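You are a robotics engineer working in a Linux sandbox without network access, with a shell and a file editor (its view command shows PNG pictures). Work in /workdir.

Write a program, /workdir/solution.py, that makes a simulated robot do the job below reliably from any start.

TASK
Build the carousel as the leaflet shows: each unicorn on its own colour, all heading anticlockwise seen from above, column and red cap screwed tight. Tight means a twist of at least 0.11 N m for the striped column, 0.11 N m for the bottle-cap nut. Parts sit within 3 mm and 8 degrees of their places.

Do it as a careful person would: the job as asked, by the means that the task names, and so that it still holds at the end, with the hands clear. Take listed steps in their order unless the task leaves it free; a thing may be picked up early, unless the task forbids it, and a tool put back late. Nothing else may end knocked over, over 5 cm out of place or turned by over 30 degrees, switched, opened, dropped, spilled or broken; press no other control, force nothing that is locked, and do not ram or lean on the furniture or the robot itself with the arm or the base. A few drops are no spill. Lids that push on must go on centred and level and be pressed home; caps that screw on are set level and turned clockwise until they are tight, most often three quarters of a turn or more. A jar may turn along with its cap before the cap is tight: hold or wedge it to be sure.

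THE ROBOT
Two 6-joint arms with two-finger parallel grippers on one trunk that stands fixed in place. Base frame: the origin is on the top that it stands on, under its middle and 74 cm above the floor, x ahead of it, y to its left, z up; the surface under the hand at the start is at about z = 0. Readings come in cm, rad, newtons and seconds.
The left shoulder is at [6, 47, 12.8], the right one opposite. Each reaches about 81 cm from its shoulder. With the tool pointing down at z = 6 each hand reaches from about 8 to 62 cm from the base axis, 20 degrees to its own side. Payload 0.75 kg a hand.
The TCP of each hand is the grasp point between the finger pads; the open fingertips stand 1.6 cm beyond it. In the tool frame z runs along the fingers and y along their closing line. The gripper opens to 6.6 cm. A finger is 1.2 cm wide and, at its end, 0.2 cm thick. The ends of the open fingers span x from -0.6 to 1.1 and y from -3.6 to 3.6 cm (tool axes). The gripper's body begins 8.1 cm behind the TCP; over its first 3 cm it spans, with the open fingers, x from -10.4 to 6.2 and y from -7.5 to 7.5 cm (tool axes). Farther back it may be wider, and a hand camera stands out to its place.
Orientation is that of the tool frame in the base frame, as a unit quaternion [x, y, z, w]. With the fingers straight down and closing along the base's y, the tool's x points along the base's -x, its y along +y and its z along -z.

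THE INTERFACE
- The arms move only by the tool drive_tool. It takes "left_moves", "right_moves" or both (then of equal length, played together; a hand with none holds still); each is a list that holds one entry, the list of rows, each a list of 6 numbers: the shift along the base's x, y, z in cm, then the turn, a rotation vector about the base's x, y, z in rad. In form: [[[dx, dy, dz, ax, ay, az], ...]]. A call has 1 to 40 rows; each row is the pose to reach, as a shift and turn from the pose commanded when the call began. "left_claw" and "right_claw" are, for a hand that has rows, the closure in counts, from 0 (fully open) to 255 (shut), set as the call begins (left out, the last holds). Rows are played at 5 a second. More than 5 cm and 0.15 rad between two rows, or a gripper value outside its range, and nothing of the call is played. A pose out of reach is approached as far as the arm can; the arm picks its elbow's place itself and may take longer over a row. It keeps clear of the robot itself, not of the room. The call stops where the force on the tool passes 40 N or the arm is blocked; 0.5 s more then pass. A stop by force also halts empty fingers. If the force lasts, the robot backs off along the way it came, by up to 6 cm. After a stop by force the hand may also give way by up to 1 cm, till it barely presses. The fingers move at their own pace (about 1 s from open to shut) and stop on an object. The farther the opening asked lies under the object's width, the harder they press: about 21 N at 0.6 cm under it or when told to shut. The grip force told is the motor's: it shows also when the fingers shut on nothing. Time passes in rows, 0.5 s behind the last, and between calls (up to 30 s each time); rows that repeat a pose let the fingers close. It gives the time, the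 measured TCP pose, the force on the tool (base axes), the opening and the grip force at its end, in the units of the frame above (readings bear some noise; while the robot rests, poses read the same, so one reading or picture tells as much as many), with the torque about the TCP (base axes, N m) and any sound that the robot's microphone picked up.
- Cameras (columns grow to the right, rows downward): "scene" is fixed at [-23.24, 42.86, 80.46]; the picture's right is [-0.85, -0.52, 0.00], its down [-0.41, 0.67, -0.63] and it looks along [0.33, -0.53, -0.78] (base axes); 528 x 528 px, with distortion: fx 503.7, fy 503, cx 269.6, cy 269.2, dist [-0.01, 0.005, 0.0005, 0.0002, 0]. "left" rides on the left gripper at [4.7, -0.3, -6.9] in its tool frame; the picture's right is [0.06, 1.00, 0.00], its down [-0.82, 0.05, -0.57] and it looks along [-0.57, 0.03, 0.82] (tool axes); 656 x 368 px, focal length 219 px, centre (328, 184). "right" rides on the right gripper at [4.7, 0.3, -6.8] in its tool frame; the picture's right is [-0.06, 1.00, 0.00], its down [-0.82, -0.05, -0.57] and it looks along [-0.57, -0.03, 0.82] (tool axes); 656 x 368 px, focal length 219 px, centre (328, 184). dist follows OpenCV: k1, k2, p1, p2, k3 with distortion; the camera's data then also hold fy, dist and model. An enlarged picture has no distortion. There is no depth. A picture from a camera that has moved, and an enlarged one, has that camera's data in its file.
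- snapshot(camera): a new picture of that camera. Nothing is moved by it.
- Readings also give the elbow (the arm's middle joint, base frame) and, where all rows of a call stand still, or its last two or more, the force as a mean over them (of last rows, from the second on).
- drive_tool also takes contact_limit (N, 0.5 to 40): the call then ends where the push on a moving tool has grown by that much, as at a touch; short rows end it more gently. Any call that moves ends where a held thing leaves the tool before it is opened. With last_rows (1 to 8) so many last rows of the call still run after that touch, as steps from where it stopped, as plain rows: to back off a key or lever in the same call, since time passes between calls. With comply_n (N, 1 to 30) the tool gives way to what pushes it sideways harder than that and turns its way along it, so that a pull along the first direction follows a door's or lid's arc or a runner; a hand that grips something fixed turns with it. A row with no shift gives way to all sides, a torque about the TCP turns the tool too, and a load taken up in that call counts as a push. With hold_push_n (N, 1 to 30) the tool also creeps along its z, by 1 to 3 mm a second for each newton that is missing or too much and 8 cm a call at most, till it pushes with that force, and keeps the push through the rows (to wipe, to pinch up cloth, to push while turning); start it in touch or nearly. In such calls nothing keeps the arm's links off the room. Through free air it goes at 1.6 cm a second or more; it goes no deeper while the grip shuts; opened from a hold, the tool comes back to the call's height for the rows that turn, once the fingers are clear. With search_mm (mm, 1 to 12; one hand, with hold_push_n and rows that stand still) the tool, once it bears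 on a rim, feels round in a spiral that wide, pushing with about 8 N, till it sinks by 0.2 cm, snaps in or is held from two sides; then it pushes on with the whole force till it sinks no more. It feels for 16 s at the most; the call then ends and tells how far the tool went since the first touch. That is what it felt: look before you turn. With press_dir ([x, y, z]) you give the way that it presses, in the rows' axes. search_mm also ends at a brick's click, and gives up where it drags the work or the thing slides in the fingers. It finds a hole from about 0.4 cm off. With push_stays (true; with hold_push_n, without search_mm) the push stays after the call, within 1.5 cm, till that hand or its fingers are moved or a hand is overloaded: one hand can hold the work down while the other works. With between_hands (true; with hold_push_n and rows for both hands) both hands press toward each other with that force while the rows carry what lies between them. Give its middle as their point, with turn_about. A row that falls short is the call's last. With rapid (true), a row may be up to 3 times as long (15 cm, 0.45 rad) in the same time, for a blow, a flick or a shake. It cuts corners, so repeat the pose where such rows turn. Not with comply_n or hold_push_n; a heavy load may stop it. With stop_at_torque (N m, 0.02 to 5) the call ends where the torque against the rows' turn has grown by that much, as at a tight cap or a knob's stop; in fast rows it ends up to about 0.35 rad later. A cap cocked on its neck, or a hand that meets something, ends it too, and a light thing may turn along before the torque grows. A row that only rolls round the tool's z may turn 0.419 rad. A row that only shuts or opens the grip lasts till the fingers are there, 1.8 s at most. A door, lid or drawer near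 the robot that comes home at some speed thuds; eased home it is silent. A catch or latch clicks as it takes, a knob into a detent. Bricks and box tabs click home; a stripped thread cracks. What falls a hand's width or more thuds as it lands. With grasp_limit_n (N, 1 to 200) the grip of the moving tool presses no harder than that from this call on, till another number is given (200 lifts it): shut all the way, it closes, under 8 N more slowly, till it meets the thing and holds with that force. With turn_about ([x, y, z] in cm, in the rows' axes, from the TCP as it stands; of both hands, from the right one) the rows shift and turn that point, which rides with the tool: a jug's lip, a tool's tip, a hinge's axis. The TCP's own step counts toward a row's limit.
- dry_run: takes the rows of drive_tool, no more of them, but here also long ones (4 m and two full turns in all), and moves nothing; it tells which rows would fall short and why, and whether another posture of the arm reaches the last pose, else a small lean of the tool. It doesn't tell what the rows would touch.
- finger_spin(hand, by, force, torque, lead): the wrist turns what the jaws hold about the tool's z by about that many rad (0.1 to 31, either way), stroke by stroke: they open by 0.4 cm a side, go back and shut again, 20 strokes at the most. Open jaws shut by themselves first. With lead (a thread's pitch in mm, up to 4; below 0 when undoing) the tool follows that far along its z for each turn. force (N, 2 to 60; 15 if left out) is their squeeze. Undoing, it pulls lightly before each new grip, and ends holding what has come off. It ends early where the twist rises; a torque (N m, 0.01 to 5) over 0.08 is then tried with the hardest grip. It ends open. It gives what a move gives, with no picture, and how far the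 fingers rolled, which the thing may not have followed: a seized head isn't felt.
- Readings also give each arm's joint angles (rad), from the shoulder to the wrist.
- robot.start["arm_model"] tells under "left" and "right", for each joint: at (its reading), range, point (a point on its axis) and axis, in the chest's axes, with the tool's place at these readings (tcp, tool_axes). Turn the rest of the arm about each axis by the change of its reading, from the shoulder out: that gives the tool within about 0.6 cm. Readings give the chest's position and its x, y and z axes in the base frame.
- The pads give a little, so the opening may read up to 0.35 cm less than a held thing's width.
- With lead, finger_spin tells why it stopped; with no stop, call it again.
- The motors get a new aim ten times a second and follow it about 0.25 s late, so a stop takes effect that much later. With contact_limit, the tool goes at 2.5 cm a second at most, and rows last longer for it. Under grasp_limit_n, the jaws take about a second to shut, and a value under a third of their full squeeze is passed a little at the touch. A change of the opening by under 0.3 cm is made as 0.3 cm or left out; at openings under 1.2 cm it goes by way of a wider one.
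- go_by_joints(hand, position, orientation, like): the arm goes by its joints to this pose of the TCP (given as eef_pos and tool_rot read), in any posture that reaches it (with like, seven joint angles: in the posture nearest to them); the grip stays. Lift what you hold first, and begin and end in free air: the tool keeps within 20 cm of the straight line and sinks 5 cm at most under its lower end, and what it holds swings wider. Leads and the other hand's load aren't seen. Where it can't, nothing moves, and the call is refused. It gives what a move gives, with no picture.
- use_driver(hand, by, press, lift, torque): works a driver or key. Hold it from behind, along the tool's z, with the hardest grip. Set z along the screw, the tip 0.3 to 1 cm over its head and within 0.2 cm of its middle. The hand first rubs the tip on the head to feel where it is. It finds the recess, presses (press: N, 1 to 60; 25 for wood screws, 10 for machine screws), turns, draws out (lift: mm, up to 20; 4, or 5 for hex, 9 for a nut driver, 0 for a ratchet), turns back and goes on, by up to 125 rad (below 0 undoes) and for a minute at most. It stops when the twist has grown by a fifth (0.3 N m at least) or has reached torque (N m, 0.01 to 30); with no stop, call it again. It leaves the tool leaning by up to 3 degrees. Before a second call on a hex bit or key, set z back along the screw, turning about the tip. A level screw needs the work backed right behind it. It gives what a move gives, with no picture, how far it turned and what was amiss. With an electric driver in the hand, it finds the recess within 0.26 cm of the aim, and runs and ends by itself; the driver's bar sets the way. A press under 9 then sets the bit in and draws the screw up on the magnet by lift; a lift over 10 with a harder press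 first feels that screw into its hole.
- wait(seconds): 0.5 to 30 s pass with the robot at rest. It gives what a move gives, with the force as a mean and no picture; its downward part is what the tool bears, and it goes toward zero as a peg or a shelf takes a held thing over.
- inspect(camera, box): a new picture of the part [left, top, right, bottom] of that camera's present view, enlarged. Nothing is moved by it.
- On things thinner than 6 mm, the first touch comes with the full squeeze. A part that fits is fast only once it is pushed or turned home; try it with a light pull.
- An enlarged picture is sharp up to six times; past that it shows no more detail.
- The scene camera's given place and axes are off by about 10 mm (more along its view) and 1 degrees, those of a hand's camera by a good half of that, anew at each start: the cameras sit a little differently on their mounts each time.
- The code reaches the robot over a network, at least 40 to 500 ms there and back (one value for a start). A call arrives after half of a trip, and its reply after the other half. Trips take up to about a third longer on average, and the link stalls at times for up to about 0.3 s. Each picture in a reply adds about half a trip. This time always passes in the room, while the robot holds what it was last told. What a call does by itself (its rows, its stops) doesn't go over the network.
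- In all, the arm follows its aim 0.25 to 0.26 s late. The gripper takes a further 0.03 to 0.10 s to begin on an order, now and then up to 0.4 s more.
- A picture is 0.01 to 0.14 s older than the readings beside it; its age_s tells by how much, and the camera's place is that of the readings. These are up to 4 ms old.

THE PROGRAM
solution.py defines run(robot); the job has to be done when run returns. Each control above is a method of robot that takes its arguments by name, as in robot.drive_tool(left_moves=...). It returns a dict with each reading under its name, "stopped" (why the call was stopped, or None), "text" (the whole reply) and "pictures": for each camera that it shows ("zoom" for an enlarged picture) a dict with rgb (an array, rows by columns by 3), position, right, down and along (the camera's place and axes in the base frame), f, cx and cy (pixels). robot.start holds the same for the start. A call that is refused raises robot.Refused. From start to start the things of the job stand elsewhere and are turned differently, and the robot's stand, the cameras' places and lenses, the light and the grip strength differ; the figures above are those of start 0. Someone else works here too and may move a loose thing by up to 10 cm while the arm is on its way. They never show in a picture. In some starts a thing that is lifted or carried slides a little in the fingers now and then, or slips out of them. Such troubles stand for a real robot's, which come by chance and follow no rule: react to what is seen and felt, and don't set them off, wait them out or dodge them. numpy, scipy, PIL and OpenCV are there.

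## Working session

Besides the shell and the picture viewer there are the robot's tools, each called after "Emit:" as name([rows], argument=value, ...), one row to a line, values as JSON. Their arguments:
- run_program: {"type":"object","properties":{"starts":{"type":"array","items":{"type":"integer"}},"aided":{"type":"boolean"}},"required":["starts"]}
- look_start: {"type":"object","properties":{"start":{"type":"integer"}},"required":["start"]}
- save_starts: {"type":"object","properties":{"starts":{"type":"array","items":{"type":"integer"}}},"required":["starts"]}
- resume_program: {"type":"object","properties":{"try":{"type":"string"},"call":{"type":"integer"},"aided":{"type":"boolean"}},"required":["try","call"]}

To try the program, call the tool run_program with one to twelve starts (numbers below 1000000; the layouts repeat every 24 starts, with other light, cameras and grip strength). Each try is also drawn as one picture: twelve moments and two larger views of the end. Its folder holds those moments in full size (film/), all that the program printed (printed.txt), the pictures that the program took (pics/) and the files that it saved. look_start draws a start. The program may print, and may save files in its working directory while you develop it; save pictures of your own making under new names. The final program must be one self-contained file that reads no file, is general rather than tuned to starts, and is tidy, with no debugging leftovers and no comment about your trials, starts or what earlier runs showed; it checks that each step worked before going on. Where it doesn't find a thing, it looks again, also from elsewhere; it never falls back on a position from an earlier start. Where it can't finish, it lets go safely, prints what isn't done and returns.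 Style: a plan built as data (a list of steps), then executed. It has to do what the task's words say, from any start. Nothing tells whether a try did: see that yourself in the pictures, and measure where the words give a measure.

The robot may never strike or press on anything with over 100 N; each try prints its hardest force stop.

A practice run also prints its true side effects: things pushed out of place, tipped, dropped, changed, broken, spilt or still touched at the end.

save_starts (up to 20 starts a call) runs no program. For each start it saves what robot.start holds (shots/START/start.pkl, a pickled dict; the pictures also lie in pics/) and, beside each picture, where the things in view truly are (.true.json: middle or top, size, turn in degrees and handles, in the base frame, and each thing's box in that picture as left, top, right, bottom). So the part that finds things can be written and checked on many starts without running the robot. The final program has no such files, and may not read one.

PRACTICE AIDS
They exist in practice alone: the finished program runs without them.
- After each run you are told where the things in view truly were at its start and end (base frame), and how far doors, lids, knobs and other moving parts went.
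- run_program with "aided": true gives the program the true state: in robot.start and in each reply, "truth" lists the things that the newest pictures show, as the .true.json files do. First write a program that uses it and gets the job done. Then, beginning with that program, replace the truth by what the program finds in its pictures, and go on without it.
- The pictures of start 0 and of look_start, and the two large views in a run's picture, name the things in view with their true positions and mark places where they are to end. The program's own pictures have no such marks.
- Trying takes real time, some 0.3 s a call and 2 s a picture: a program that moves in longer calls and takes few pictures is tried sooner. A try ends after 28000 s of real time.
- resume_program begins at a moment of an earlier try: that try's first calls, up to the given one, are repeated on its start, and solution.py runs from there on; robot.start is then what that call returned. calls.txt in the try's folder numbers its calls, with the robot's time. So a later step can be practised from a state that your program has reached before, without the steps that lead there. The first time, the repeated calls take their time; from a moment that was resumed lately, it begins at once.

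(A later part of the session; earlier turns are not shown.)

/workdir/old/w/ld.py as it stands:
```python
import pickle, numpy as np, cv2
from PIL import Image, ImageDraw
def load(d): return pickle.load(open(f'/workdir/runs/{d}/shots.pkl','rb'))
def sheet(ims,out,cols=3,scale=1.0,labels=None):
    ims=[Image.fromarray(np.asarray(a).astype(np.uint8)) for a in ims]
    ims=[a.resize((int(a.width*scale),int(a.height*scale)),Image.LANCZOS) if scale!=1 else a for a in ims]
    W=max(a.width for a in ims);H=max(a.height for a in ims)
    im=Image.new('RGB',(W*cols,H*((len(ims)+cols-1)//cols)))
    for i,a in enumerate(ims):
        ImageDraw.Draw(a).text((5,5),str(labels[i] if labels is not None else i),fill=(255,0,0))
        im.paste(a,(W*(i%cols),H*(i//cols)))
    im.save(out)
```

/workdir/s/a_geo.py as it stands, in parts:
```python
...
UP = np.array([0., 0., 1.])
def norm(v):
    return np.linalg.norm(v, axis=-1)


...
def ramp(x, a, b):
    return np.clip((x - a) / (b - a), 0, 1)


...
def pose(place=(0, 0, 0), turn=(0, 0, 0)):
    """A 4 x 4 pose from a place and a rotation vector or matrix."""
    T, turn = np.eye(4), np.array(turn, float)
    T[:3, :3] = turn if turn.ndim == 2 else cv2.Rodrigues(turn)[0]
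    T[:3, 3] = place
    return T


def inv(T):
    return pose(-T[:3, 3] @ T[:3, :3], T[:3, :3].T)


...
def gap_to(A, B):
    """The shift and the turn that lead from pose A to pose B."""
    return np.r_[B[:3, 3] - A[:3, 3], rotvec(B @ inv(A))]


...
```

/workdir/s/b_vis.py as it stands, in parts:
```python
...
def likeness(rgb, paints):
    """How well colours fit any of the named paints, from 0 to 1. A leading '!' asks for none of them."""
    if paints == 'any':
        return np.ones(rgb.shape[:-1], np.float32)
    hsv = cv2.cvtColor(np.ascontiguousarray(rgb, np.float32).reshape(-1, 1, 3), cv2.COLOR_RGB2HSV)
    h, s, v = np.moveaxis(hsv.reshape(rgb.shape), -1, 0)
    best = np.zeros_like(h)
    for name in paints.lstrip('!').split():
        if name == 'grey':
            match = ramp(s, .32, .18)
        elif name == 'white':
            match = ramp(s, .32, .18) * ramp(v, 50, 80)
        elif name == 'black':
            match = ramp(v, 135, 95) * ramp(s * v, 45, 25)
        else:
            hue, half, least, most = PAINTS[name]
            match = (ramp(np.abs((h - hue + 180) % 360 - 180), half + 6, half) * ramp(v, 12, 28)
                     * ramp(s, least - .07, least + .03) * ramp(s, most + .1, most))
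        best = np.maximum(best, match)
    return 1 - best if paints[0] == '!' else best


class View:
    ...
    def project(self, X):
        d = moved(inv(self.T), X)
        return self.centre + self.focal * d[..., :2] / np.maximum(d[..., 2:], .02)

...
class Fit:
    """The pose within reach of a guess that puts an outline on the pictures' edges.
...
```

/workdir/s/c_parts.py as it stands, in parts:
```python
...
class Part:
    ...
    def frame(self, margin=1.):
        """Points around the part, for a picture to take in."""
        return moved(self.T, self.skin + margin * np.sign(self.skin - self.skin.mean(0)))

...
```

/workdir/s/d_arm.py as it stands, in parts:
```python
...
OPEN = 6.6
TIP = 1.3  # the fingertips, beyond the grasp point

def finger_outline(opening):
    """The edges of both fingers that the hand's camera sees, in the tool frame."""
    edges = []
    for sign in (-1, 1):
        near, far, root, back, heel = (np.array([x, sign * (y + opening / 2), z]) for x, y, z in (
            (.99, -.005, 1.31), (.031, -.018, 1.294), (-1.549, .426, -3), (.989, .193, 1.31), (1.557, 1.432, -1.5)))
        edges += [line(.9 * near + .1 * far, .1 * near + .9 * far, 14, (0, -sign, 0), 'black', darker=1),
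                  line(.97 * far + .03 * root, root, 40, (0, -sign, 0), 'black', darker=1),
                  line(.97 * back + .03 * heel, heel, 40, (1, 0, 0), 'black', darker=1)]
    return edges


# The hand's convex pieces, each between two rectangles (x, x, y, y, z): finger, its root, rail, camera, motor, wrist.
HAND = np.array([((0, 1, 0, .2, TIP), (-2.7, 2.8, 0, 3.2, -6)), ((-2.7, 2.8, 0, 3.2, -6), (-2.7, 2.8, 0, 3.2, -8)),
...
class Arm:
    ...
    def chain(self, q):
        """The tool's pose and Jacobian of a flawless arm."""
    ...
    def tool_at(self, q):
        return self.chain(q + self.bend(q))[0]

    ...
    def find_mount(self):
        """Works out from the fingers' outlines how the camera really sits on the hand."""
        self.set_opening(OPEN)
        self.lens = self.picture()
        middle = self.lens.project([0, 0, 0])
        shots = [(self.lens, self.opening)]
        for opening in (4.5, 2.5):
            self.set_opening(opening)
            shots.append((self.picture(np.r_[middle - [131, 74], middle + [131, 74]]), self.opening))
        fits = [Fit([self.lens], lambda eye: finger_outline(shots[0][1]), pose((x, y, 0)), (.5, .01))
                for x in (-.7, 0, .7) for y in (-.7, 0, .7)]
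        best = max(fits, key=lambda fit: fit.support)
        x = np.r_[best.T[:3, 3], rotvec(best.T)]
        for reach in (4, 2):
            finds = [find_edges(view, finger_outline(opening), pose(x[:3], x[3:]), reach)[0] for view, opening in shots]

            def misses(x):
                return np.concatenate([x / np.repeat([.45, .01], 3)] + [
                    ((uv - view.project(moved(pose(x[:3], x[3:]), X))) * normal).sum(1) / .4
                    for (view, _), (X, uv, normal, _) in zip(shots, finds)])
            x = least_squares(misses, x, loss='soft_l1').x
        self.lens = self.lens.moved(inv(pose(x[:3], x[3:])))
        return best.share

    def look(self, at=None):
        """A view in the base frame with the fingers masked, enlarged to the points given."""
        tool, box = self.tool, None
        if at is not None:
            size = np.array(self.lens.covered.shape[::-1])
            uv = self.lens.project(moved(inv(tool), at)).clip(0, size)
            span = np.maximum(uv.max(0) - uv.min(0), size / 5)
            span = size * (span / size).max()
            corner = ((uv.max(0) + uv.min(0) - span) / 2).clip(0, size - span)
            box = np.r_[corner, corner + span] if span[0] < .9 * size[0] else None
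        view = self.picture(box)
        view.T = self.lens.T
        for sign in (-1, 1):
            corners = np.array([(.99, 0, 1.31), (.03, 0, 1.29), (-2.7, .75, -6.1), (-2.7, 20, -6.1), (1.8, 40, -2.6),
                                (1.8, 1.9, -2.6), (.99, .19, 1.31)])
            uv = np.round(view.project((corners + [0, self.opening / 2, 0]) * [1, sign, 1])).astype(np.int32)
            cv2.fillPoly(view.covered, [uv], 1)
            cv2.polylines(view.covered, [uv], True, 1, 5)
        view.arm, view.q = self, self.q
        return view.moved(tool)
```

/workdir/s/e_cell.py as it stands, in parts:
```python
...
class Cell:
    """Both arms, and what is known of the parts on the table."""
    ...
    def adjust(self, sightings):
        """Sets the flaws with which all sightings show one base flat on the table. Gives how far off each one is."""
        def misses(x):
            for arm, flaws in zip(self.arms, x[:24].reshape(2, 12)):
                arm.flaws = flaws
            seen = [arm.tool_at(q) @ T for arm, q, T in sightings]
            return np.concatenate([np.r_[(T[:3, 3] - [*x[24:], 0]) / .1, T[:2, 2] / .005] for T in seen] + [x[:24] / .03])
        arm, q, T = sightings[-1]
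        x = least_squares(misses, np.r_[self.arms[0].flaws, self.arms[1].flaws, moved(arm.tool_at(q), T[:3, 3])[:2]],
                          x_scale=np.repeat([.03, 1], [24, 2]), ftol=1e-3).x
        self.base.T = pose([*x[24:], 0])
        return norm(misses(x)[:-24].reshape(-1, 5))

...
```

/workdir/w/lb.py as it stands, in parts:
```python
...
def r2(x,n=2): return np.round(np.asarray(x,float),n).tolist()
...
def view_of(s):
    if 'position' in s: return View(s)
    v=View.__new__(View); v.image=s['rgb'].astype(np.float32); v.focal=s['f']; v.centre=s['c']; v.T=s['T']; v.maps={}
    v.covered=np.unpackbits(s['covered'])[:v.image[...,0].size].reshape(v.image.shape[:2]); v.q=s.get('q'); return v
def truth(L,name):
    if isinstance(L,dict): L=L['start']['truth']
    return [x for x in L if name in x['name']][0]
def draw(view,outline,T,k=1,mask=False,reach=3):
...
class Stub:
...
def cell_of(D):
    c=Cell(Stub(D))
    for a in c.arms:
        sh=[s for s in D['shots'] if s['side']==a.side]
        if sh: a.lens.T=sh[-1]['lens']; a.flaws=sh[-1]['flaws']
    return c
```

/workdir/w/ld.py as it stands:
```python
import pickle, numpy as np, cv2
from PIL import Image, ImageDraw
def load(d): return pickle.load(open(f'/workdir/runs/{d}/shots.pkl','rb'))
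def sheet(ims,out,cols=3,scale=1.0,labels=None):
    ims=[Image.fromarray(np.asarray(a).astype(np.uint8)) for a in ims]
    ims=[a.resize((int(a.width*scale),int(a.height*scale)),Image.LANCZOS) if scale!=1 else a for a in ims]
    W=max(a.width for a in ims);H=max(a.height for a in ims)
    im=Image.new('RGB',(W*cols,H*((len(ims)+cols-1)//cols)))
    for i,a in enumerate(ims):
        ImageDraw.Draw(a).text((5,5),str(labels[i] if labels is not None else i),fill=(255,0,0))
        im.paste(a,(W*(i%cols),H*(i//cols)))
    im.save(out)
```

```bash
cd /workdir/w; cat > t7.py <<'EOF'
exec(open('lb.py').read())
out=pickle.load(open('cal011.pkl','rb'))
def load_of(a,q):
    T,J=a.chain(q); return J.T@np.r_[-UP,np.cross(T[:3,:3]@[-1,0,-12],-UP)]/40
models={'off':lambda x,q,l:x[:6],
 'off+sag':lambda x,q,l:x[:6]+x[6:12]*l,
 'off+play':lambda x,q,l:x[:6]+x[6:12]*np.tanh(l/.01)*.5,
 'off+gear':lambda x,q,l:x[:6]+x[6:12]*(q-[1.2,0,1.5,0,1.5,0]),
 'off+sag+play':lambda x,q,l:x[:6]+x[6:12]*l*.3+x[12:18]*np.tanh(l/.01)*.5,
 'off+gear+play':lambda x,q,l:x[:6]+x[6:12]*(q-[1.2,0,1.5,0,1.5,0])+x[12:18]*np.tanh(l/.01)*.5}
print(list(models))
for d,S in out.items():
    D=load(d); c=cell_of(D); tb=np.array(truth(D,'carousel base')['centre'])*[1,1,0]
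    for a in c.arms:
        O=[s for s in S if s[0]==a.side and s[3]>.8]; Ls=[load_of(a,s[1]) for s in O]
        def res(x,m):
            o=[]
            for s,l in zip(O,Ls):
                T=a.chain(s[1]+m(x,s[1],l))[0]@s[2]
                o.append(np.r_[(T[:3,3]-tb)/.1,T[:2,2]/.005])
            return np.r_[np.concatenate(o),x/.03]
        line=f'{d[4:]:8s}{a.side:6s}{len(O)}'
        for n,m in models.items():
            x=least_squares(res,np.zeros(18),args=(m,)).x; r=res(x,m)
            line+=f' | {np.sqrt(np.mean(r[:-18]**2)):.2f}'
            if n=='off': R0=r[:-18].reshape(-1,5); x0=x
            if n=='off+play': xp=x
        print(line,r2(np.degrees(xp[:12]),1))
        if d[4:] in('start0','start5','start7') :
            for s,r,l in zip(O,R0,Ls): print('      ',s[6],r2(s[1]),r2(l),r2(r,1))
EOF
python3 t7.py
```

```text
['off', 'off+sag', 'off+play', 'off+gear', 'off+sag+play', 'off+gear+play']
start0  left  4 | 3.15 | 2.77 | 2.57 | 2.14 | 2.31 | 2.03 [-0.0, -0.8, 0.1, -1.0, 0.6, 1.3, -0.0, -0.4, 0.0, 1.4, 2.5, 0.2]
       0 [1.32, -0.15, 1.81, -0.01, 1.22, 0.02] [0.0, 0.86, 0.82, 0.0, 0.08, -0.0] [1.6, -1.9, -3.3, -0.9, -7.1]
       1 [1.2, 0.47, 1.08, 0.17, 1.55, -1.12] [0.0, 1.24, 0.77, -0.06, 0.02, 0.0] [-0.1, -2.3, 2.0, -1.5, 5.4]
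       2 [1.37, -0.4, 1.91, -0.01, 1.22, -0.01] [0.0, 0.7, 0.85, 0.0, 0.1, -0.0] [1.9, -2.6, -1.2, -3.0, 1.7]
       3 [1.32, 0.66, 0.67, 0.15, 1.77, 1.89] [0.0, 1.31, 0.73, -0.01, 0.0, -0.0] [-3.2, 5.9, 1.2, 3.6, 2.7]
start0  right 6 | 3.18 | 2.62 | 2.95 | 2.17 | 2.90 | 2.08 [0.9, -0.1, -2.1, -2.1, 2.3, -2.0, 0.0, -0.0, -1.1, 0.5, 0.8, 0.8]
       4 [1.33, -0.24, 1.89, -0.0, 1.25, -0.0] [0.0, 0.78, 0.82, 0.0, 0.07, -0.0] [3.2, 3.4, -0.1, -2.5, 1.5]
       5 [1.29, 0.51, 1.11, 0.02, 1.73, 0.01] [0.0, 1.23, 0.73, -0.0, -0.02, 0.0] [1.1, -2.0, 0.7, 1.2, -1.9]
       6 [1.08, 0.22, 1.56, 0.2, 1.35, -1.2] [0.0, 1.06, 0.75, -0.06, 0.01, 0.0] [-7.3, 5.2, 1.1, 0.3, -4.2]
       7 [1.43, 0.2, 1.51, -0.19, 1.29, -2.11] [0.0, 1.05, 0.76, 0.02, 0.01, -0.0] [-2.0, -3.3, -1.3, 4.0, 3.5]
       8 [1.32, -0.64, 2.04, -0.01, 1.35, 0.05] [0.0, 0.51, 0.84, 0.0, 0.1, 0.0] [4.3, 4.9, 0.3, -4.3, -0.0]
       9 [1.28, 0.28, 1.32, 0.18, 1.51, 1.91] [0.0, 1.1, 0.75, -0.01, -0.0, -0.0] [1.0, -7.0, -0.2, 2.2, 1.5]
start10 left  5 | 1.74 | 1.47 | 1.58 | 1.33 | 1.50 | 1.31 [0.4, -0.9, 0.3, 1.8, -1.9, 0.9, 0.0, -0.5, 0.2, 0.6, -0.1, 0.3]
start10 right 7 | 1.59 | 1.40 | 1.41 | 1.29 | 1.40 | 1.27 [0.7, 0.3, -1.4, -2.7, 2.2, -1.0, -0.0, 0.2, -0.7, 0.3, 0.5, -0.2]
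start13 left  5 | 2.12 | 1.62 | 1.72 | 1.09 | 1.34 | 0.84 [-0.8, -0.4, -1.0, 2.5, 1.6, 1.0, -0.0, -0.2, -0.5, 0.7, 0.8, -0.9]
start13 right 6 | 0.74 | 0.67 | 0.70 | 0.62 | 0.67 | 0.62 [0.8, -0.1, 0.3, -0.2, -2.4, -2.2, 0.0, -0.1, 0.1, -0.2, -0.1, -0.2]
start2  left  6 | 1.61 | 1.53 | 1.49 | 1.14 | 1.48 | 1.12 [0.5, 0.0, -0.3, -0.4, -0.6, 1.6, 0.0, 0.0, -0.1, 0.5, 0.2, 0.1]
start2  right 6 | 0.57 | 0.54 | 0.53 | 0.50 | 0.52 | 0.49 [-1.4, -0.2, 0.5, 2.8, 0.4, -0.4, 0.0, -0.1, 0.3, -0.2, -0.1, -0.2]
start23 left  6 | 1.01 | 0.89 | 0.95 | 0.83 | 0.91 | 0.81 [-0.2, -0.1, 0.4, 1.0, -0.8, -3.2, 0.0, -0.1, 0.2, -0.2, -0.2, 0.1]
start23 right 5 | 1.37 | 0.97 | 1.27 | 0.83 | 1.00 | 0.73 [1.1, 0.9, -0.5, -5.9, 2.0, 0.4, 0.0, 0.4, -0.3, -0.1, 0.5, -0.3]
start3  left  5 | 1.58 | 1.24 | 1.34 | 0.95 | 1.17 | 0.89 [0.7, 0.0, -1.0, -0.2, 0.3, -1.6, 0.0, 0.0, -0.5, 0.5, 0.5, -0.2]
start3  right 5 | 1.47 | 1.12 | 1.38 | 0.95 | 1.15 | 0.93 [-1.6, -0.7, -0.5, 3.3, 2.4, 1.1, -0.0, -0.4, -0.3, 0.3, 0.3, -0.7]
start5  left  6 | 1.71 | 1.63 | 1.63 | 1.55 | 1.62 | 1.52 [0.3, -0.1, 0.7, -2.0, -0.2, -1.8, 0.0, -0.1, 0.3, -0.4, 0.1, 0.1]
       0 [1.3, -0.11, 1.77, -0.0, 1.22, -0.01] [0.0, 0.89, 0.82, 0.0, 0.08, -0.0] [1.0, -1.0, -0.6, 1.0, -6.5]
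       1 [1.46, 0.38, 1.22, -0.16, 1.46, 1.07] [0.0, 1.19, 0.78, 0.05, 0.03, -0.0] [-1.8, 2.1, -0.9, 0.4, 0.7]
       2 [1.11, 0.41, 1.19, 0.2, 1.49, -1.08] [0.0, 1.21, 0.77, -0.06, 0.02, 0.0] [2.0, 0.3, 0.0, -1.5, 2.1]
       3 [1.4, 0.4, 1.19, -0.21, 1.39, -2.11] [0.0, 1.2, 0.77, 0.02, 0.02, -0.0] [-2.1, 0.5, 0.0, 1.0, -0.3]
       4 [1.29, -0.41, 1.88, 0.02, 1.28, 0.03] [0.0, 0.69, 0.84, -0.0, 0.1, 0.0] [1.5, -0.8, 1.0, -2.1, 2.5]
       5 [1.25, 0.55, 0.86, 0.17, 1.69, 1.94] [0.0, 1.26, 0.74, -0.01, -0.0, -0.0] [-1.0, 0.5, 0.5, -0.1, 1.0]
start5  right 7 | 2.08 | 1.60 | 1.83 | 1.42 | 1.72 | 1.36 [-1.6, -0.9, -0.9, 4.2, 2.5, -1.1, -0.0, -0.5, -0.4, 0.8, 0.3, -1.1]
       6 [1.27, -0.19, 1.83, -0.01, 1.24, 0.01] [0.0, 0.83, 0.82, 0.0, 0.07, -0.0] [0.4, 1.7, -1.2, 0.6, 0.2]
       7 [1.51, 0.22, 1.53, -0.27, 1.31, 1.12] [0.0, 1.08, 0.77, 0.07, 0.03, -0.0] [4.6, -1.6, -0.3, 0.2, -0.0]
       8 [1.28, 0.6, 0.96, -0.06, 1.79, 0.01] [0.0, 1.28, 0.73, 0.01, -0.02, -0.0] [1.0, -0.9, 2.4, 0.9, -1.7]
       9 [1.07, 0.26, 1.5, 0.11, 1.36, -1.2] [0.0, 1.09, 0.75, -0.04, 0.01, 0.0] [-3.0, 5.2, 1.2, 0.8, 1.3]
       10 [1.39, 0.26, 1.42, -0.29, 1.31, -2.13] [0.0, 1.1, 0.76, 0.04, 0.02, 0.0] [-1.6, 0.1, -1.0, -0.8, 2.6]
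       11 [1.36, -0.56, 1.99, -0.14, 1.33, 0.09] [0.0, 0.57, 0.84, 0.03, 0.1, -0.0] [1.8, 4.2, -2.8, -1.9, 0.3]
       12 [1.26, 0.41, 1.12, 0.07, 1.57, 1.92] [0.0, 1.18, 0.75, 0.01, 0.0, 0.0] [-1.7, -4.0, 1.2, -2.6, -1.3]
start7  left  6 | 2.51 | 2.11 | 2.16 | 1.79 | 1.88 | 1.54 [-0.0, -0.6, -0.2, 2.3, -1.2, -2.4, -0.0, -0.3, -0.1, 0.7, 0.8, 0.4]
       0 [1.31, -0.12, 1.78, -0.0, 1.23, 0.01] [0.0, 0.88, 0.82, 0.0, 0.08, 0.0] [3.8, -1.8, -1.5, -1.1, -0.5]
       1 [1.32, 0.68, 0.7, -0.03, 2.0, 0.0] [0.0, 1.3, 0.71, 0.01, -0.02, -0.0] [2.3, 2.4, 2.1, 2.4, 1.4]
       2 [1.13, 0.3, 1.41, 0.13, 1.44, -1.17] [0.0, 1.12, 0.75, -0.05, 0.01, 0.0] [-2.4, -4.7, 1.1, 0.1, 2.8]
       3 [1.44, 0.25, 1.4, -0.27, 1.37, -2.11] [0.0, 1.09, 0.76, 0.03, 0.01, 0.0] [-2.5, -1.6, -0.0, -3.2, -2.9]
       4 [1.36, -0.5, 1.97, -0.07, 1.32, 0.06] [0.0, 0.61, 0.84, 0.01, 0.09, -0.0] [2.8, -2.7, -3.6, -2.4, -0.7]
       5 [1.29, 0.43, 1.08, 0.1, 1.64, 1.92] [0.0, 1.19, 0.74, 0.0, -0.01, -0.0] [-3.1, 5.1, 1.3, 2.9, 0.6]
start7  right 5 | 1.14 | 0.81 | 1.09 | 0.69 | 0.81 | 0.65 [-0.8, -0.7, 0.7, 3.0, -1.2, 1.1, -0.0, -0.4, 0.3, -0.1, -0.2, -0.6]
       6 [1.33, -0.11, 1.78, -0.0, 1.21, -0.01] [0.0, 0.89, 0.82, 0.0, 0.07, -0.0] [0.1, -0.8, -0.6, -0.5, 1.0]
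       7 [1.35, 0.69, 0.69, -0.06, 1.98, -0.02] [0.0, 1.31, 0.72, 0.01, -0.02, -0.0] [0.8, 1.3, 1.4, -0.3, 0.6]
       8 [1.16, 0.35, 1.36, 0.11, 1.42, -1.19] [0.0, 1.15, 0.75, -0.04, 0.01, 0.0] [1.5, 1.6, 1.2, -0.5, 0.2]
       9 [1.37, -0.52, 1.98, -0.09, 1.27, -0.0] [0.0, 0.6, 0.85, 0.02, 0.1, -0.0] [-0.2, 0.3, -2.7, -0.9, 0.7]
       10 [1.31, 0.46, 1.06, 0.09, 1.62, 1.86] [0.0, 1.21, 0.74, 0.01, -0.01, -0.0] [-1.1, 1.9, 1.2, 0.9, 1.9]
```

```bash
cd /workdir/w; cat > t8.py <<'EOF'
exec(open('lb.py').read())
ims=[];lab=[]
for k,side in ((0,'right'),(0,'left'),(13,'left'),(13,'right'),(7,'left'),(2,'left')):
    D=load(f'011_start{k}'); s=[s for s in D['shots'] if s['side']==side and s['f']<225][-1]
    v=view_of(s); v.T=s['lens']; v.covered[:]=0
    ims.append(draw(v,lambda e:finger_outline(s['opening']),pose())); lab.append(f"{k} {side} {s['opening']}")
sheet(ims,'a.png',2,1,lab)
EOF
python3 t8.py
```

```text
Traceback (most recent call last):
  File "/workdir/w/t8.py", line 4, in <module>
    D=load(f'011_start{k}'); s=[s for s in D['shots'] if s['side']==side and s['f']<225][-1]
                               ~~~~~~~~~~~~~~~~~~~~~~~~~~~~~~~~~~~~~~~~~~~~~~~~~~~~~~~~~^^^^
IndexError: list index out of range
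```

View /workdir/w/a.png

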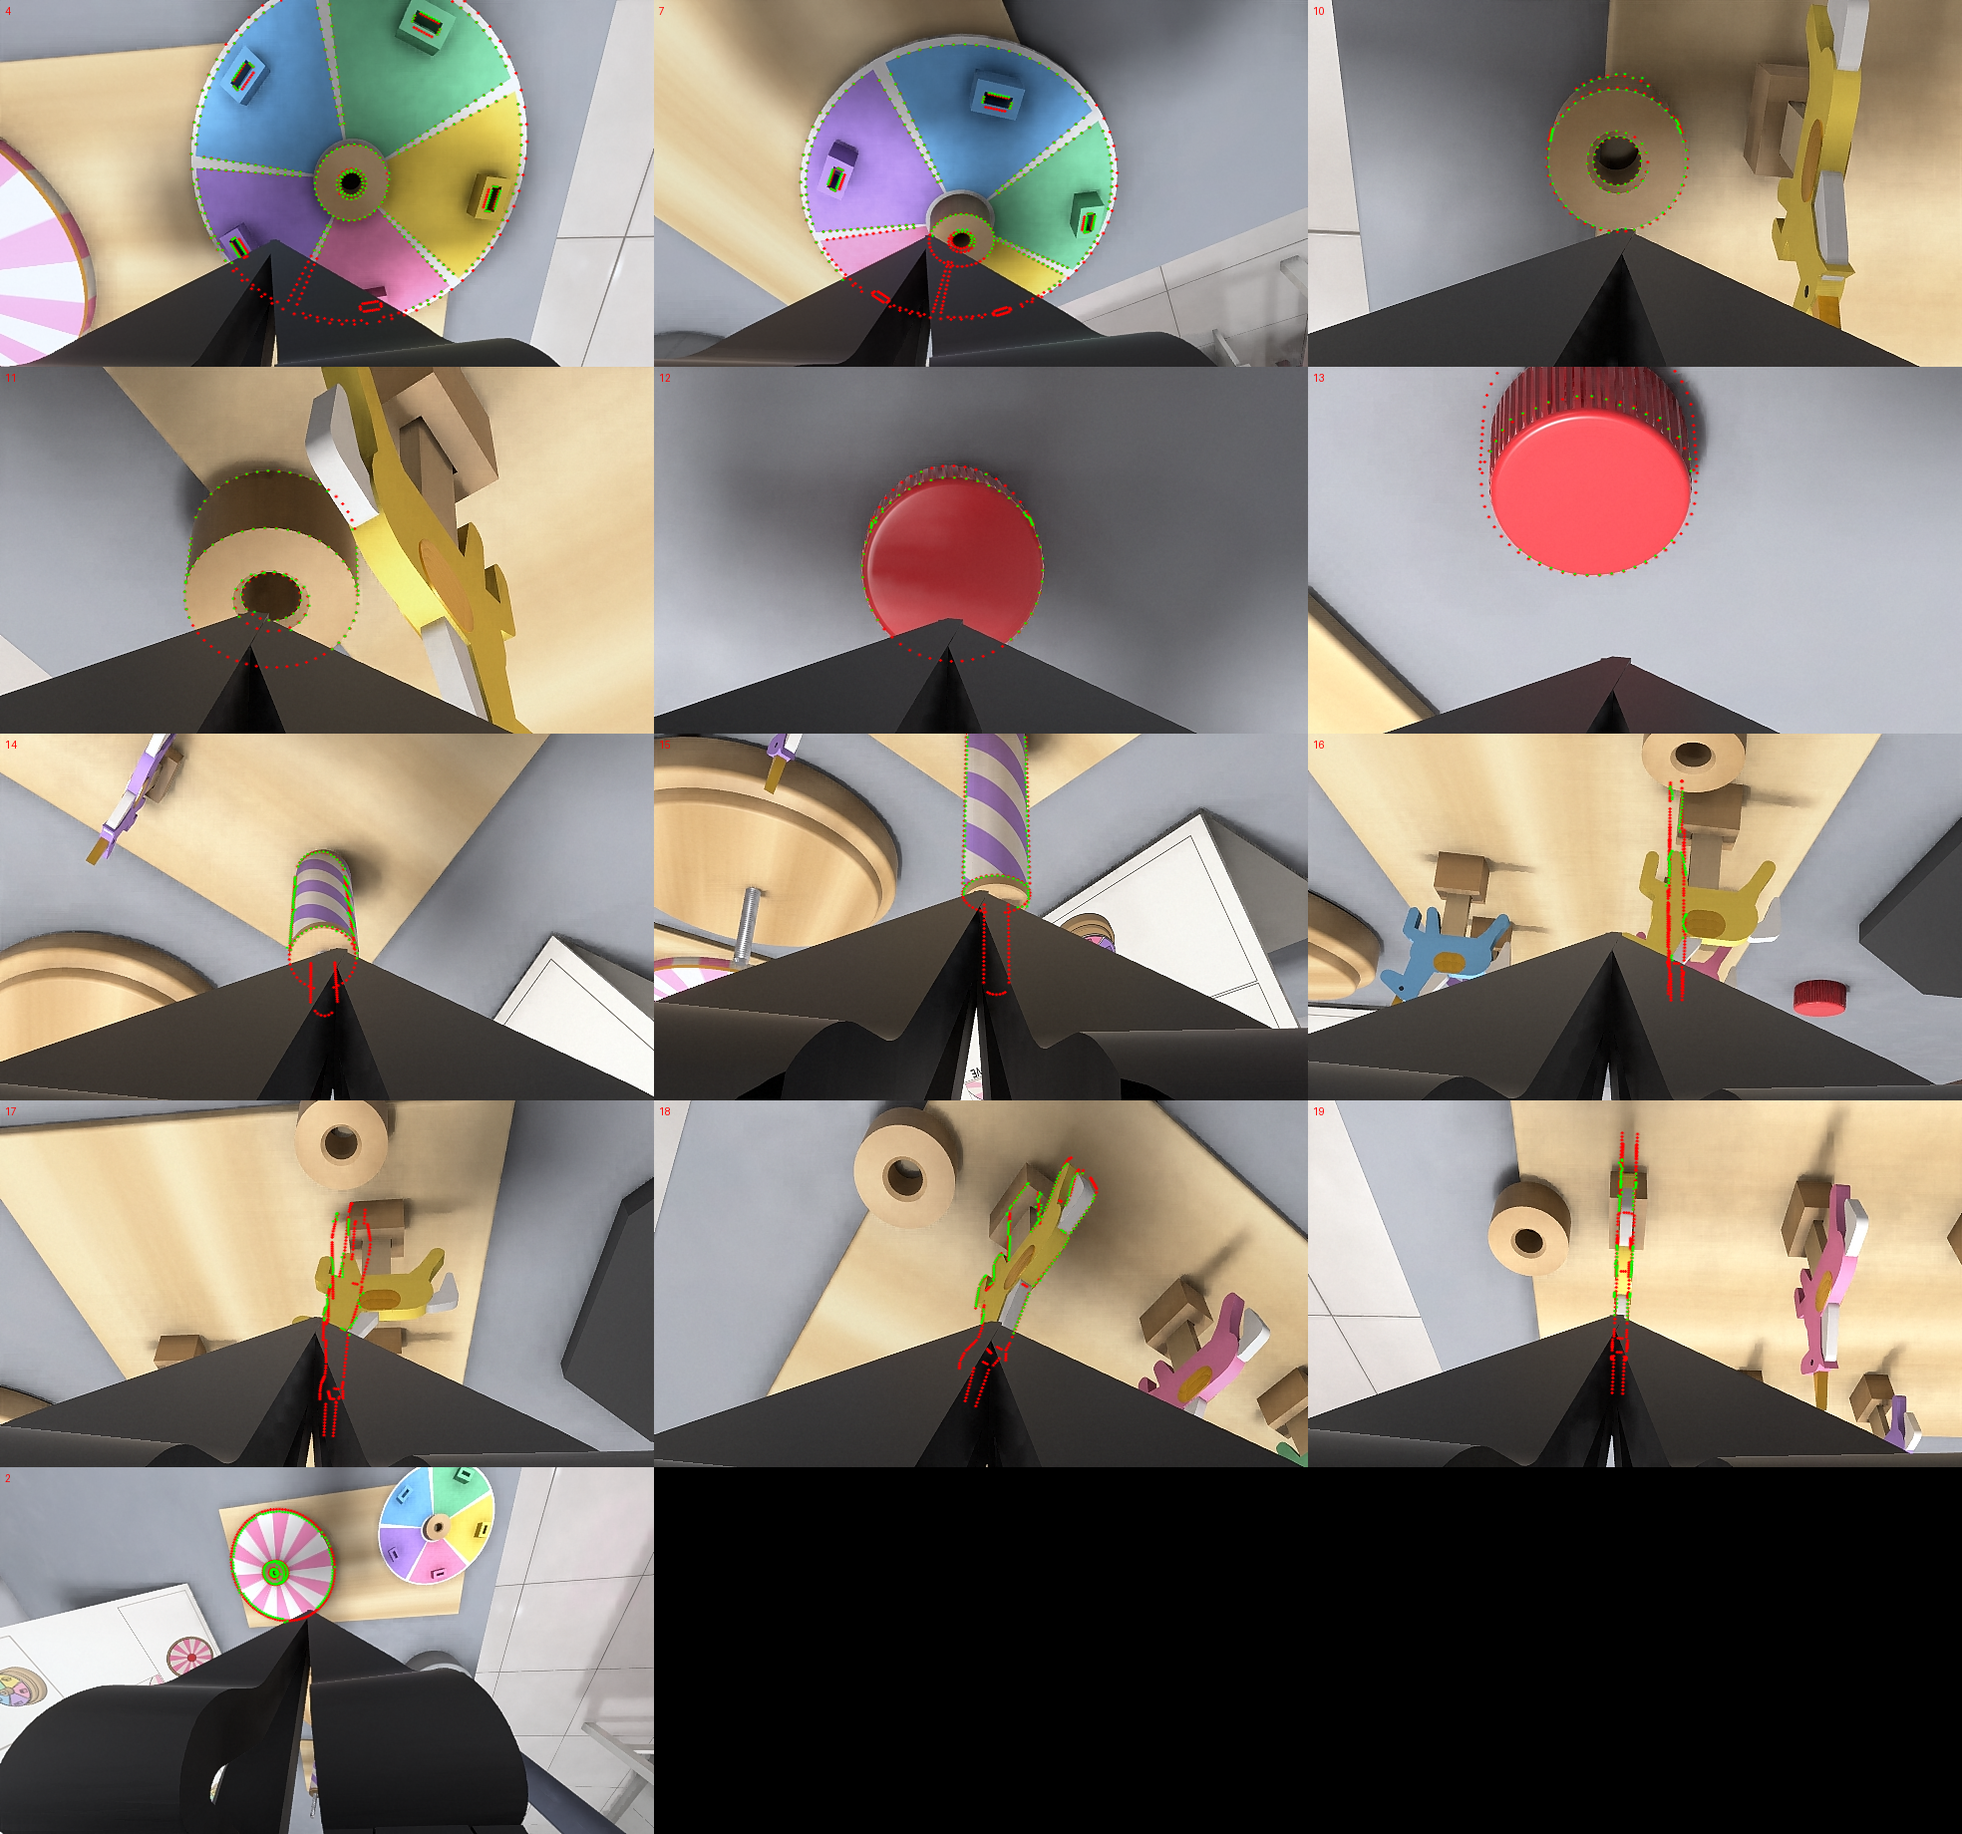

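```bash
cd /workdir/w; sed -i "s/s=\[s for s in D\['shots'\] if s\['side'\]==side and s\['f'\]<225\]\[-1\]/s=min([s for s in D['shots'] if s['side']==side],key=lambda s:s['f'])/" t8.py; sed -i "s/(0,'left'),(13,'left'),(13,'right'),(7,'left'),(2,'left')/(0,'left'),(13,'left'),(13,'right')/" t8.py; python3 t8.py
```

```text
(no output)
```

View /workdir/w/a.png

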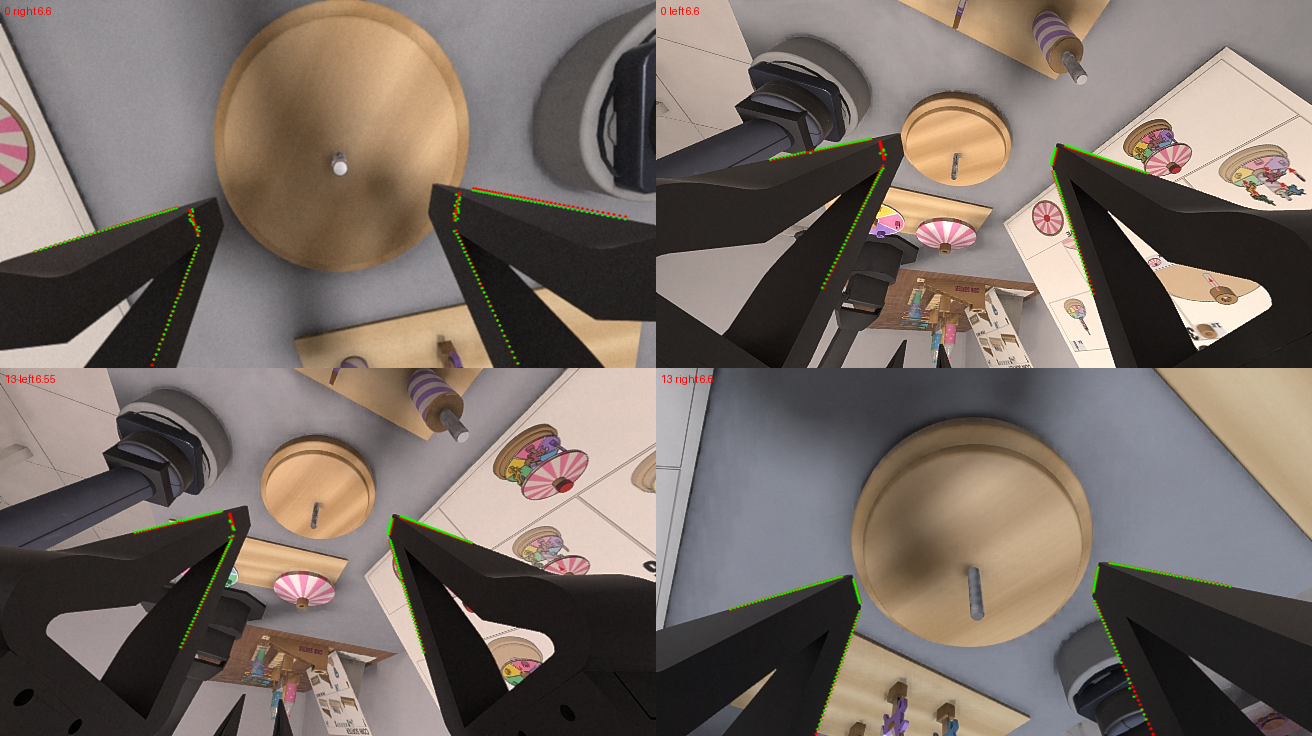

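```bash
cd /workdir/s && python3 - <<'EOF'
s=open('b_vis.py').read()
s=s.replace("""        elif name == 'black':""","""        elif name == 'lit':
            match = ramp(v, 55, 75)
        elif name == 'black':""")
open('b_vis.py','w').write(s)
s=open('d_arm.py').read()
s=s.replace("'black', darker=1","'black', 'lit', darker=1")
s=s.replace("""pose((x, y, 0)), (.5, .01))
                for x in (-.7, 0, .7) for y in (-.7, 0, .7)]""","""pose((x, y, z)), (.5, .01))
                for x in (-.7, 0, .7) for y in (-.7, 0, .7) for z in (-.4, .4)]""")
open('d_arm.py','w').write(s)
EOF
cd ../w; cat > t9.py <<'EOF'
exec(open('lb.py').read())
out=pickle.load(open('cal011.pkl','rb'))
for d,S in out.items():
    D=load(d); k=int(d.split('start')[1]); c=Cell(Stub(D,k)); tb=np.array(truth(D,'carousel base')['centre'])*[1,1,0]
    sight=[]; line=''
    for a in c.arms:
        sh=sorted([s for s in D['shots'] if s['side']==a.side],key=lambda s:s['f'])[:4]; vs=[]
        for s in sh:
            v=view_of(s); v.T=a.lens.T; v.covered[:]=0; vs.append(v)
        fits=[Fit(vs[:1],lambda e:finger_outline(6.6),pose((x,y,z)),(.5,.01)) for x in(-.7,0,.7) for y in (-.7,0,.7) for z in (-.4,.4)]
        b=max(fits,key=lambda f:f.support); n=sum(norm(f.T[:3,3]-b.T[:3,3])<.15 for f in fits)
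        f=Fit(vs,lambda e:finger_outline(6.6),b.T,(.5,.01),.15)
        new=inv(f.T)@a.lens.T; old=sh[0]['lens']
        line+=f' {a.side} n{n} sh {b.share:.2f} {r2(gap_to(a.lens.T,new)[:3])} {r2(np.degrees(gap_to(a.lens.T,new)[3:]),1)}'
        sight+=[(a,s[1],new@inv(old)@s[2]) for s in S if s[0]==a.side and s[3]>.8]
    m=c.adjust(sight)
    print(d,line,'\n    ',r2(m,1),r2(c.base.place-tb),r2(np.degrees(c.arms[0].flaws),1),r2(np.degrees(c.arms[1].flaws),1))
EOF
python3 t9.py
```

```text
Traceback (most recent call last):
  File "/workdir/w/t9.py", line 10, in <module>
    fits=[Fit(vs[:1],lambda e:finger_outline(6.6),pose((x,y,z)),(.5,.01)) for x in(-.7,0,.7) for y in (-.7,0,.7) for z in (-.4,.4)]
          ~~~^^^^^^^^^^^^^^^^^^^^^^^^^^^^^^^^^^^^^^^^^^^^^^^^^^^^^^^^^^^^
  File "/workdir/s/b_vis.py", line 202, in __init__
    finds.append((view, max(pixels, 2.5), *find_edges(view, outline(view.eye(T)), T, max(pixels, 2.5))))
                                                            ~~~~~~~^^^^^^^^^^^^^
  File "/workdir/w/t9.py", line 10, in <lambda>
    fits=[Fit(vs[:1],lambda e:finger_outline(6.6),pose((x,y,z)),(.5,.01)) for x in(-.7,0,.7) for y in (-.7,0,.7) for z in (-.4,.4)]
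                              ~~~~~~~~~~~~~~^^^^^
  File "/workdir/s/d_arm.py", line 16, in finger_outline
    edges += [line(.9 * near + .1 * far, .1 * near + .9 * far, 14, (0, -sign, 0), 'black', 'lit', darker=1),
              ~~~~^^^^^^^^^^^^^^^^^^^^^^^^^^^^^^^^^^^^^^^^^^^^^^^^^^^^^^^^^^^^^^^^^^^^^^^^^^^^^^^^^^^^^^^^^
TypeError: 'str' object is not callable
```

```bash
cd /workdir/w; sed -i 's/\bline\b/txt/g' t9.py; python3 t9.py
```

```text
011_start0  left n4 sh 0.94 [-0.07, 0.28, -0.62] [0.2, 0.2, -0.2] right n3 sh 0.99 [0.02, -0.1, -0.99] [0.1, -0.1, 0.3] 
     [6.2, 2.5, 3.3, 2.2, 2.6, 2.0, 1.4, 3.8, 2.3, 1.2] [-0.01, 0.08, 0.0] [0.1, -1.1, 1.0, -1.6, -0.4, 1.3, 0.0, 0.6, 0.9, -0.9, -0.2, 0.0] [1.4, 1.3, 0.5, -2.6, -1.3, 0.7, -0.0, -0.5, -0.7, -0.8, -0.8, -0.0]
011_start10  left n5 sh 0.88 [-0.44, -0.49, -0.45] [0.1, -0.3, -0.6] right n7 sh 0.98 [-0.11, -0.02, -0.48] [0.1, 0.1, 0.2] 
     [1.7, 1.2, 2.1, 1.9, 1.2, 1.3, 1.8, 0.9, 1.3, 2.3, 1.2, 1.1] [0.32, -0.34, 0.0] [0.1, 0.0, 0.2, 1.9, -2.8, 1.9, -0.0, 0.2, -0.4, -1.3, -0.5, -0.0] [0.1, 0.9, 0.2, -2.6, 0.6, -1.2, 0.0, -0.2, -0.5, -1.4, -0.1, -0.0]
011_start13  left n4 sh 0.90 [0.4, 0.32, -1.16] [0.1, -0.2, -0.2] right n8 sh 0.91 [-0.24, -0.16, -0.2] [0.7, -0.1, -0.2] 
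     [0.9, 0.6, 1.5, 0.8, 1.7, 1.2, 1.0, 1.6, 2.7, 0.8, 1.4] [0.71, -0.11, 0.0] [-1.5, 0.3, 0.1, 2.5, -0.3, 0.9, -0.0, 0.0, -0.3, -1.0, -0.1, -0.0] [-0.1, 0.0, 0.4, -0.2, -2.3, -2.2, -0.0, -0.0, -0.4, -1.3, -0.1, -0.0]
011_start2  left n4 sh 0.87 [-1.09, 0.08, -0.02] [-0.2, 0.2, -0.1] right n4 sh 0.92 [-0.68, -0.28, 0.03] [-0.3, 0.1, 0.7] 
     [1.2, 1.7, 2.5, 7.0, 1.4, 3.2, 1.1, 0.7, 1.1, 1.5, 1.3, 1.3] [0.6, 0.02, 0.0] [-0.3, 0.4, 0.6, -0.3, -1.6, 1.2, -0.0, -0.1, -0.4, -0.1, -0.3, 0.0] [-2.1, 0.3, 0.4, 2.9, 0.4, -0.8, -0.0, -0.2, -0.2, -1.3, -0.1, -0.0]
011_start23  left n6 sh 0.88 [0.29, -0.15, 0.15] [-0.5, -0.6, -0.5] right n5 sh 0.90 [0.22, -0.02, 0.21] [0.0, -0.1, 0.3] 
     [2.0, 1.6, 1.1, 3.7, 1.4, 1.6, 2.4, 1.3, 2.5, 1.6, 2.9] [-0.11, -0.23, 0.0] [0.0, 0.4, 0.6, 1.0, -0.8, -3.2, 0.0, -0.2, -0.6, -1.6, -1.0, 0.0] [1.2, 1.1, -0.4, -5.8, 2.2, 0.2, 0.0, -0.3, 0.1, -0.8, 1.3, -0.0]
011_start3  left n4 sh 0.91 [0.26, 0.07, -0.8] [-0.0, 0.0, -0.6] right n3 sh 0.72 [0.71, 0.32, -1.23] [-0.5, -0.8, 0.7] 
     [0.9, 1.4, 0.8, 1.0, 2.2, 1.1, 0.9, 1.6, 1.2, 1.8] [0.09, 0.09, 0.0] [0.4, 0.1, 0.1, 0.1, -1.2, -2.8, -0.0, 0.3, -0.2, 0.2, 0.1, -0.0] [-1.9, -0.7, 0.7, 3.7, 0.9, 0.2, 0.0, 0.4, -0.4, -1.0, -0.2, -0.0]
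011_start5  left n7 sh 0.93 [0.16, 0.2, 0.23] [0.3, 0.7, -0.5] right n7 sh 0.99 [-0.45, -0.13, -0.26] [0.2, 0.5, 0.2] 
     [6.8, 2.5, 2.4, 1.3, 3.9, 2.3, 2.2, 2.9, 1.6, 2.3, 1.6, 3.2, 1.4] [-0.14, 0.34, 0.0] [0.3, -1.6, 1.1, -2.0, -0.2, -1.9, -0.0, 0.7, 0.6, -2.2, 0.5, 0.0] [-1.6, -0.2, 0.3, 4.6, 0.6, -2.0, -0.0, 0.1, -0.5, -1.8, 0.1, -0.0]
011_start7  left n5 sh 0.89 [0.26, 0.11, -0.79] [-0.8, 0.1, -1.2] right n4 sh 0.92 [0.03, 0.01, -0.42] [0.1, -0.2, -0.1] 
     [1.8, 1.3, 1.4, 4.5, 1.2, 2.0, 1.3, 0.6, 1.8, 1.1, 2.4] [1.38, 0.07, 0.0] [-1.5, -0.1, 0.9, 2.1, -3.1, -2.0, 0.0, 0.2, -0.1, 0.2, -0.1, 0.0] [-2.3, -0.2, 0.6, 3.0, -1.3, 1.4, -0.0, -0.1, -0.5, -1.1, -0.6, -0.0]
```

```bash
cd /workdir/s && python3 - <<'EOF'
s=open('d_arm.py').read()
s=s.replace("TIP = 1.3 ","TIP = 1.6 ")
s=s.replace("(.99, -.005, 1.31), (.031, -.018, 1.294), (-1.549, .426, -3), (.989, .193, 1.31), (1.557, 1.432, -1.5)","(.99, -.005, 1.61), (.031, -.018, 1.594), (-1.549, .426, -2.7), (.989, .193, 1.61), (1.557, 1.432, -1.2)")
a=s.index("        for sign in (-1, 1):\n            corners = np.array([(.99, 0, 1.31)"); b=s.index("        view.arm, view.q")
s=s[:a]+"        cover_fingers(view, self.opening)\n"+s[b:]
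s=s.replace('''# The hand's convex pieces''','''def cover_fingers(view, opening):
    """Masks the fingers in a view from their own hand, given in the tool frame."""
    corners = np.array([(.99, 0, 1.61), (.03, 0, 1.59), (-2.7, .75, -5.8), (-2.7, 20, -5.8), (1.8, 40, -2.3),
                        (1.8, 1.9, -2.3), (.99, .19, 1.61)]) + [0, opening / 2, 0]
    for sign in (-1, 1):
        uv = np.round(view.project(corners * [1, sign, 1])).clip(-30000, 30000).astype(np.int32)
        cv2.fillPoly(view.covered, [uv], 1)
        cv2.polylines(view.covered, [uv], True, 1, 5)


# The hand's convex pieces''')
open('d_arm.py','w').write(s)
s=open('e_cell.py').read()
s=s.replace("x_scale=np.repeat([.03, 1], [24, 2]), ftol=1e-3)","x_scale=np.repeat([.03, 1], [24, 2]), ftol=1e-3, loss='soft_l1', f_scale=1.5)")
open('e_cell.py','w').write(s)
EOF
cd ../w; cat > t9.py <<'EOF'
exec(open('lb.py').read())
out=pickle.load(open('cal011.pkl','rb'))
for d,S in out.items():
    D=load(d); k=int(d.split('start')[1]); c=Cell(Stub(D,k)); tb=np.array(truth(D,'carousel base')['centre'])*[1,1,0]
    sight=[]; txt=''
    for a in c.arms:
        sh=sorted([s for s in D['shots'] if s['side']==a.side],key=lambda s:s['f'])[:4]; vs=[]
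        for s in sh:
            v=view_of(s); v.T=a.lens.T; v.covered[:]=0; vs.append(v)
        fits=[Fit(vs[:1],lambda e:finger_outline(6.6),pose((x,y,z)),(.5,.01)) for x in(-.7,0,.7) for y in (-.7,0,.7) for z in (-.4,.4)]
        b=max(fits,key=lambda f:f.support); n=sum(norm(f.T[:3,3]-b.T[:3,3])<.15 for f in fits)
        f=Fit(vs,lambda e:finger_outline(6.6),b.T,(.5,.01),.15)
        new=inv(f.T)@a.lens.T; old=sh[0]['lens']; a.lens.T=new
        sight+=[(a,s[1],new@inv(old)@s[2]) for s in S if s[0]==a.side and s[3]>.8]
    m=c.adjust(sight)
    for s in D['shots']:
        a=c.arms[s['side']=='right']; v=view_of(s); v.T=a.lens.T; v.covered[:]=0; cover_fingers(v,s['opening'])
        s.update(lens=a.lens.T,flaws=a.flaws,tool=a.tool_at(s['q']),T=a.tool_at(s['q'])@a.lens.T,covered=np.packbits(v.covered))
    D['base']=c.base.T
    pickle.dump(D,open(f'/workdir/runs/{d}/shots2.pkl','wb'))
    print(d,r2(m,1),r2(c.base.place-tb))
D=pickle.load(open('/workdir/runs/011_start0/shots2.pkl','rb'))
S=[s for s in D['shots'] if s['tag']=='survey']
sheet([draw(view_of(s),None,None,mask=True) for s in S[:6]],'a.png',2,1,[round(s['f']) for s in S])
EOF
python3 t9.py
```

```text
011_start0 [7.9, 2.1, 1.6, 1.6, 2.7, 2.1, 1.3, 3.8, 2.2, 1.3] [-0.21, 0.1, 0.0]
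011_start10 [1.1, 1.3, 1.8, 1.9, 1.4, 1.0, 1.4, 1.1, 0.9, 2.6, 1.3, 1.2] [0.18, -0.28, 0.0]
011_start13 [1.0, 0.6, 1.2, 0.8, 1.8, 0.9, 1.4, 1.4, 2.6, 0.8, 1.8] [0.44, -0.07, 0.0]
011_start2 [0.8, 1.4, 1.5, 7.9, 1.0, 2.8, 0.9, 1.3, 0.8, 1.8, 1.4, 1.4] [0.51, -0.01, 0.0]
011_start23 [1.8, 1.7, 1.0, 3.6, 1.3, 1.9, 2.4, 1.7, 2.4, 1.6, 3.2] [-0.4, -0.24, 0.0]
011_start3 [0.8, 1.7, 0.7, 1.2, 2.2, 0.8, 1.6, 1.6, 1.3, 2.0] [-0.15, 0.13, 0.0]
011_start5 [7.8, 2.6, 1.9, 1.3, 3.0, 2.5, 1.9, 2.7, 1.7, 2.1, 1.4, 3.4, 1.6] [-0.02, 0.26, 0.0]
011_start7 [1.3, 1.7, 1.0, 4.8, 1.3, 2.0, 1.0, 1.2, 1.7, 1.2, 2.5] [1.13, 0.05, 0.0]
```

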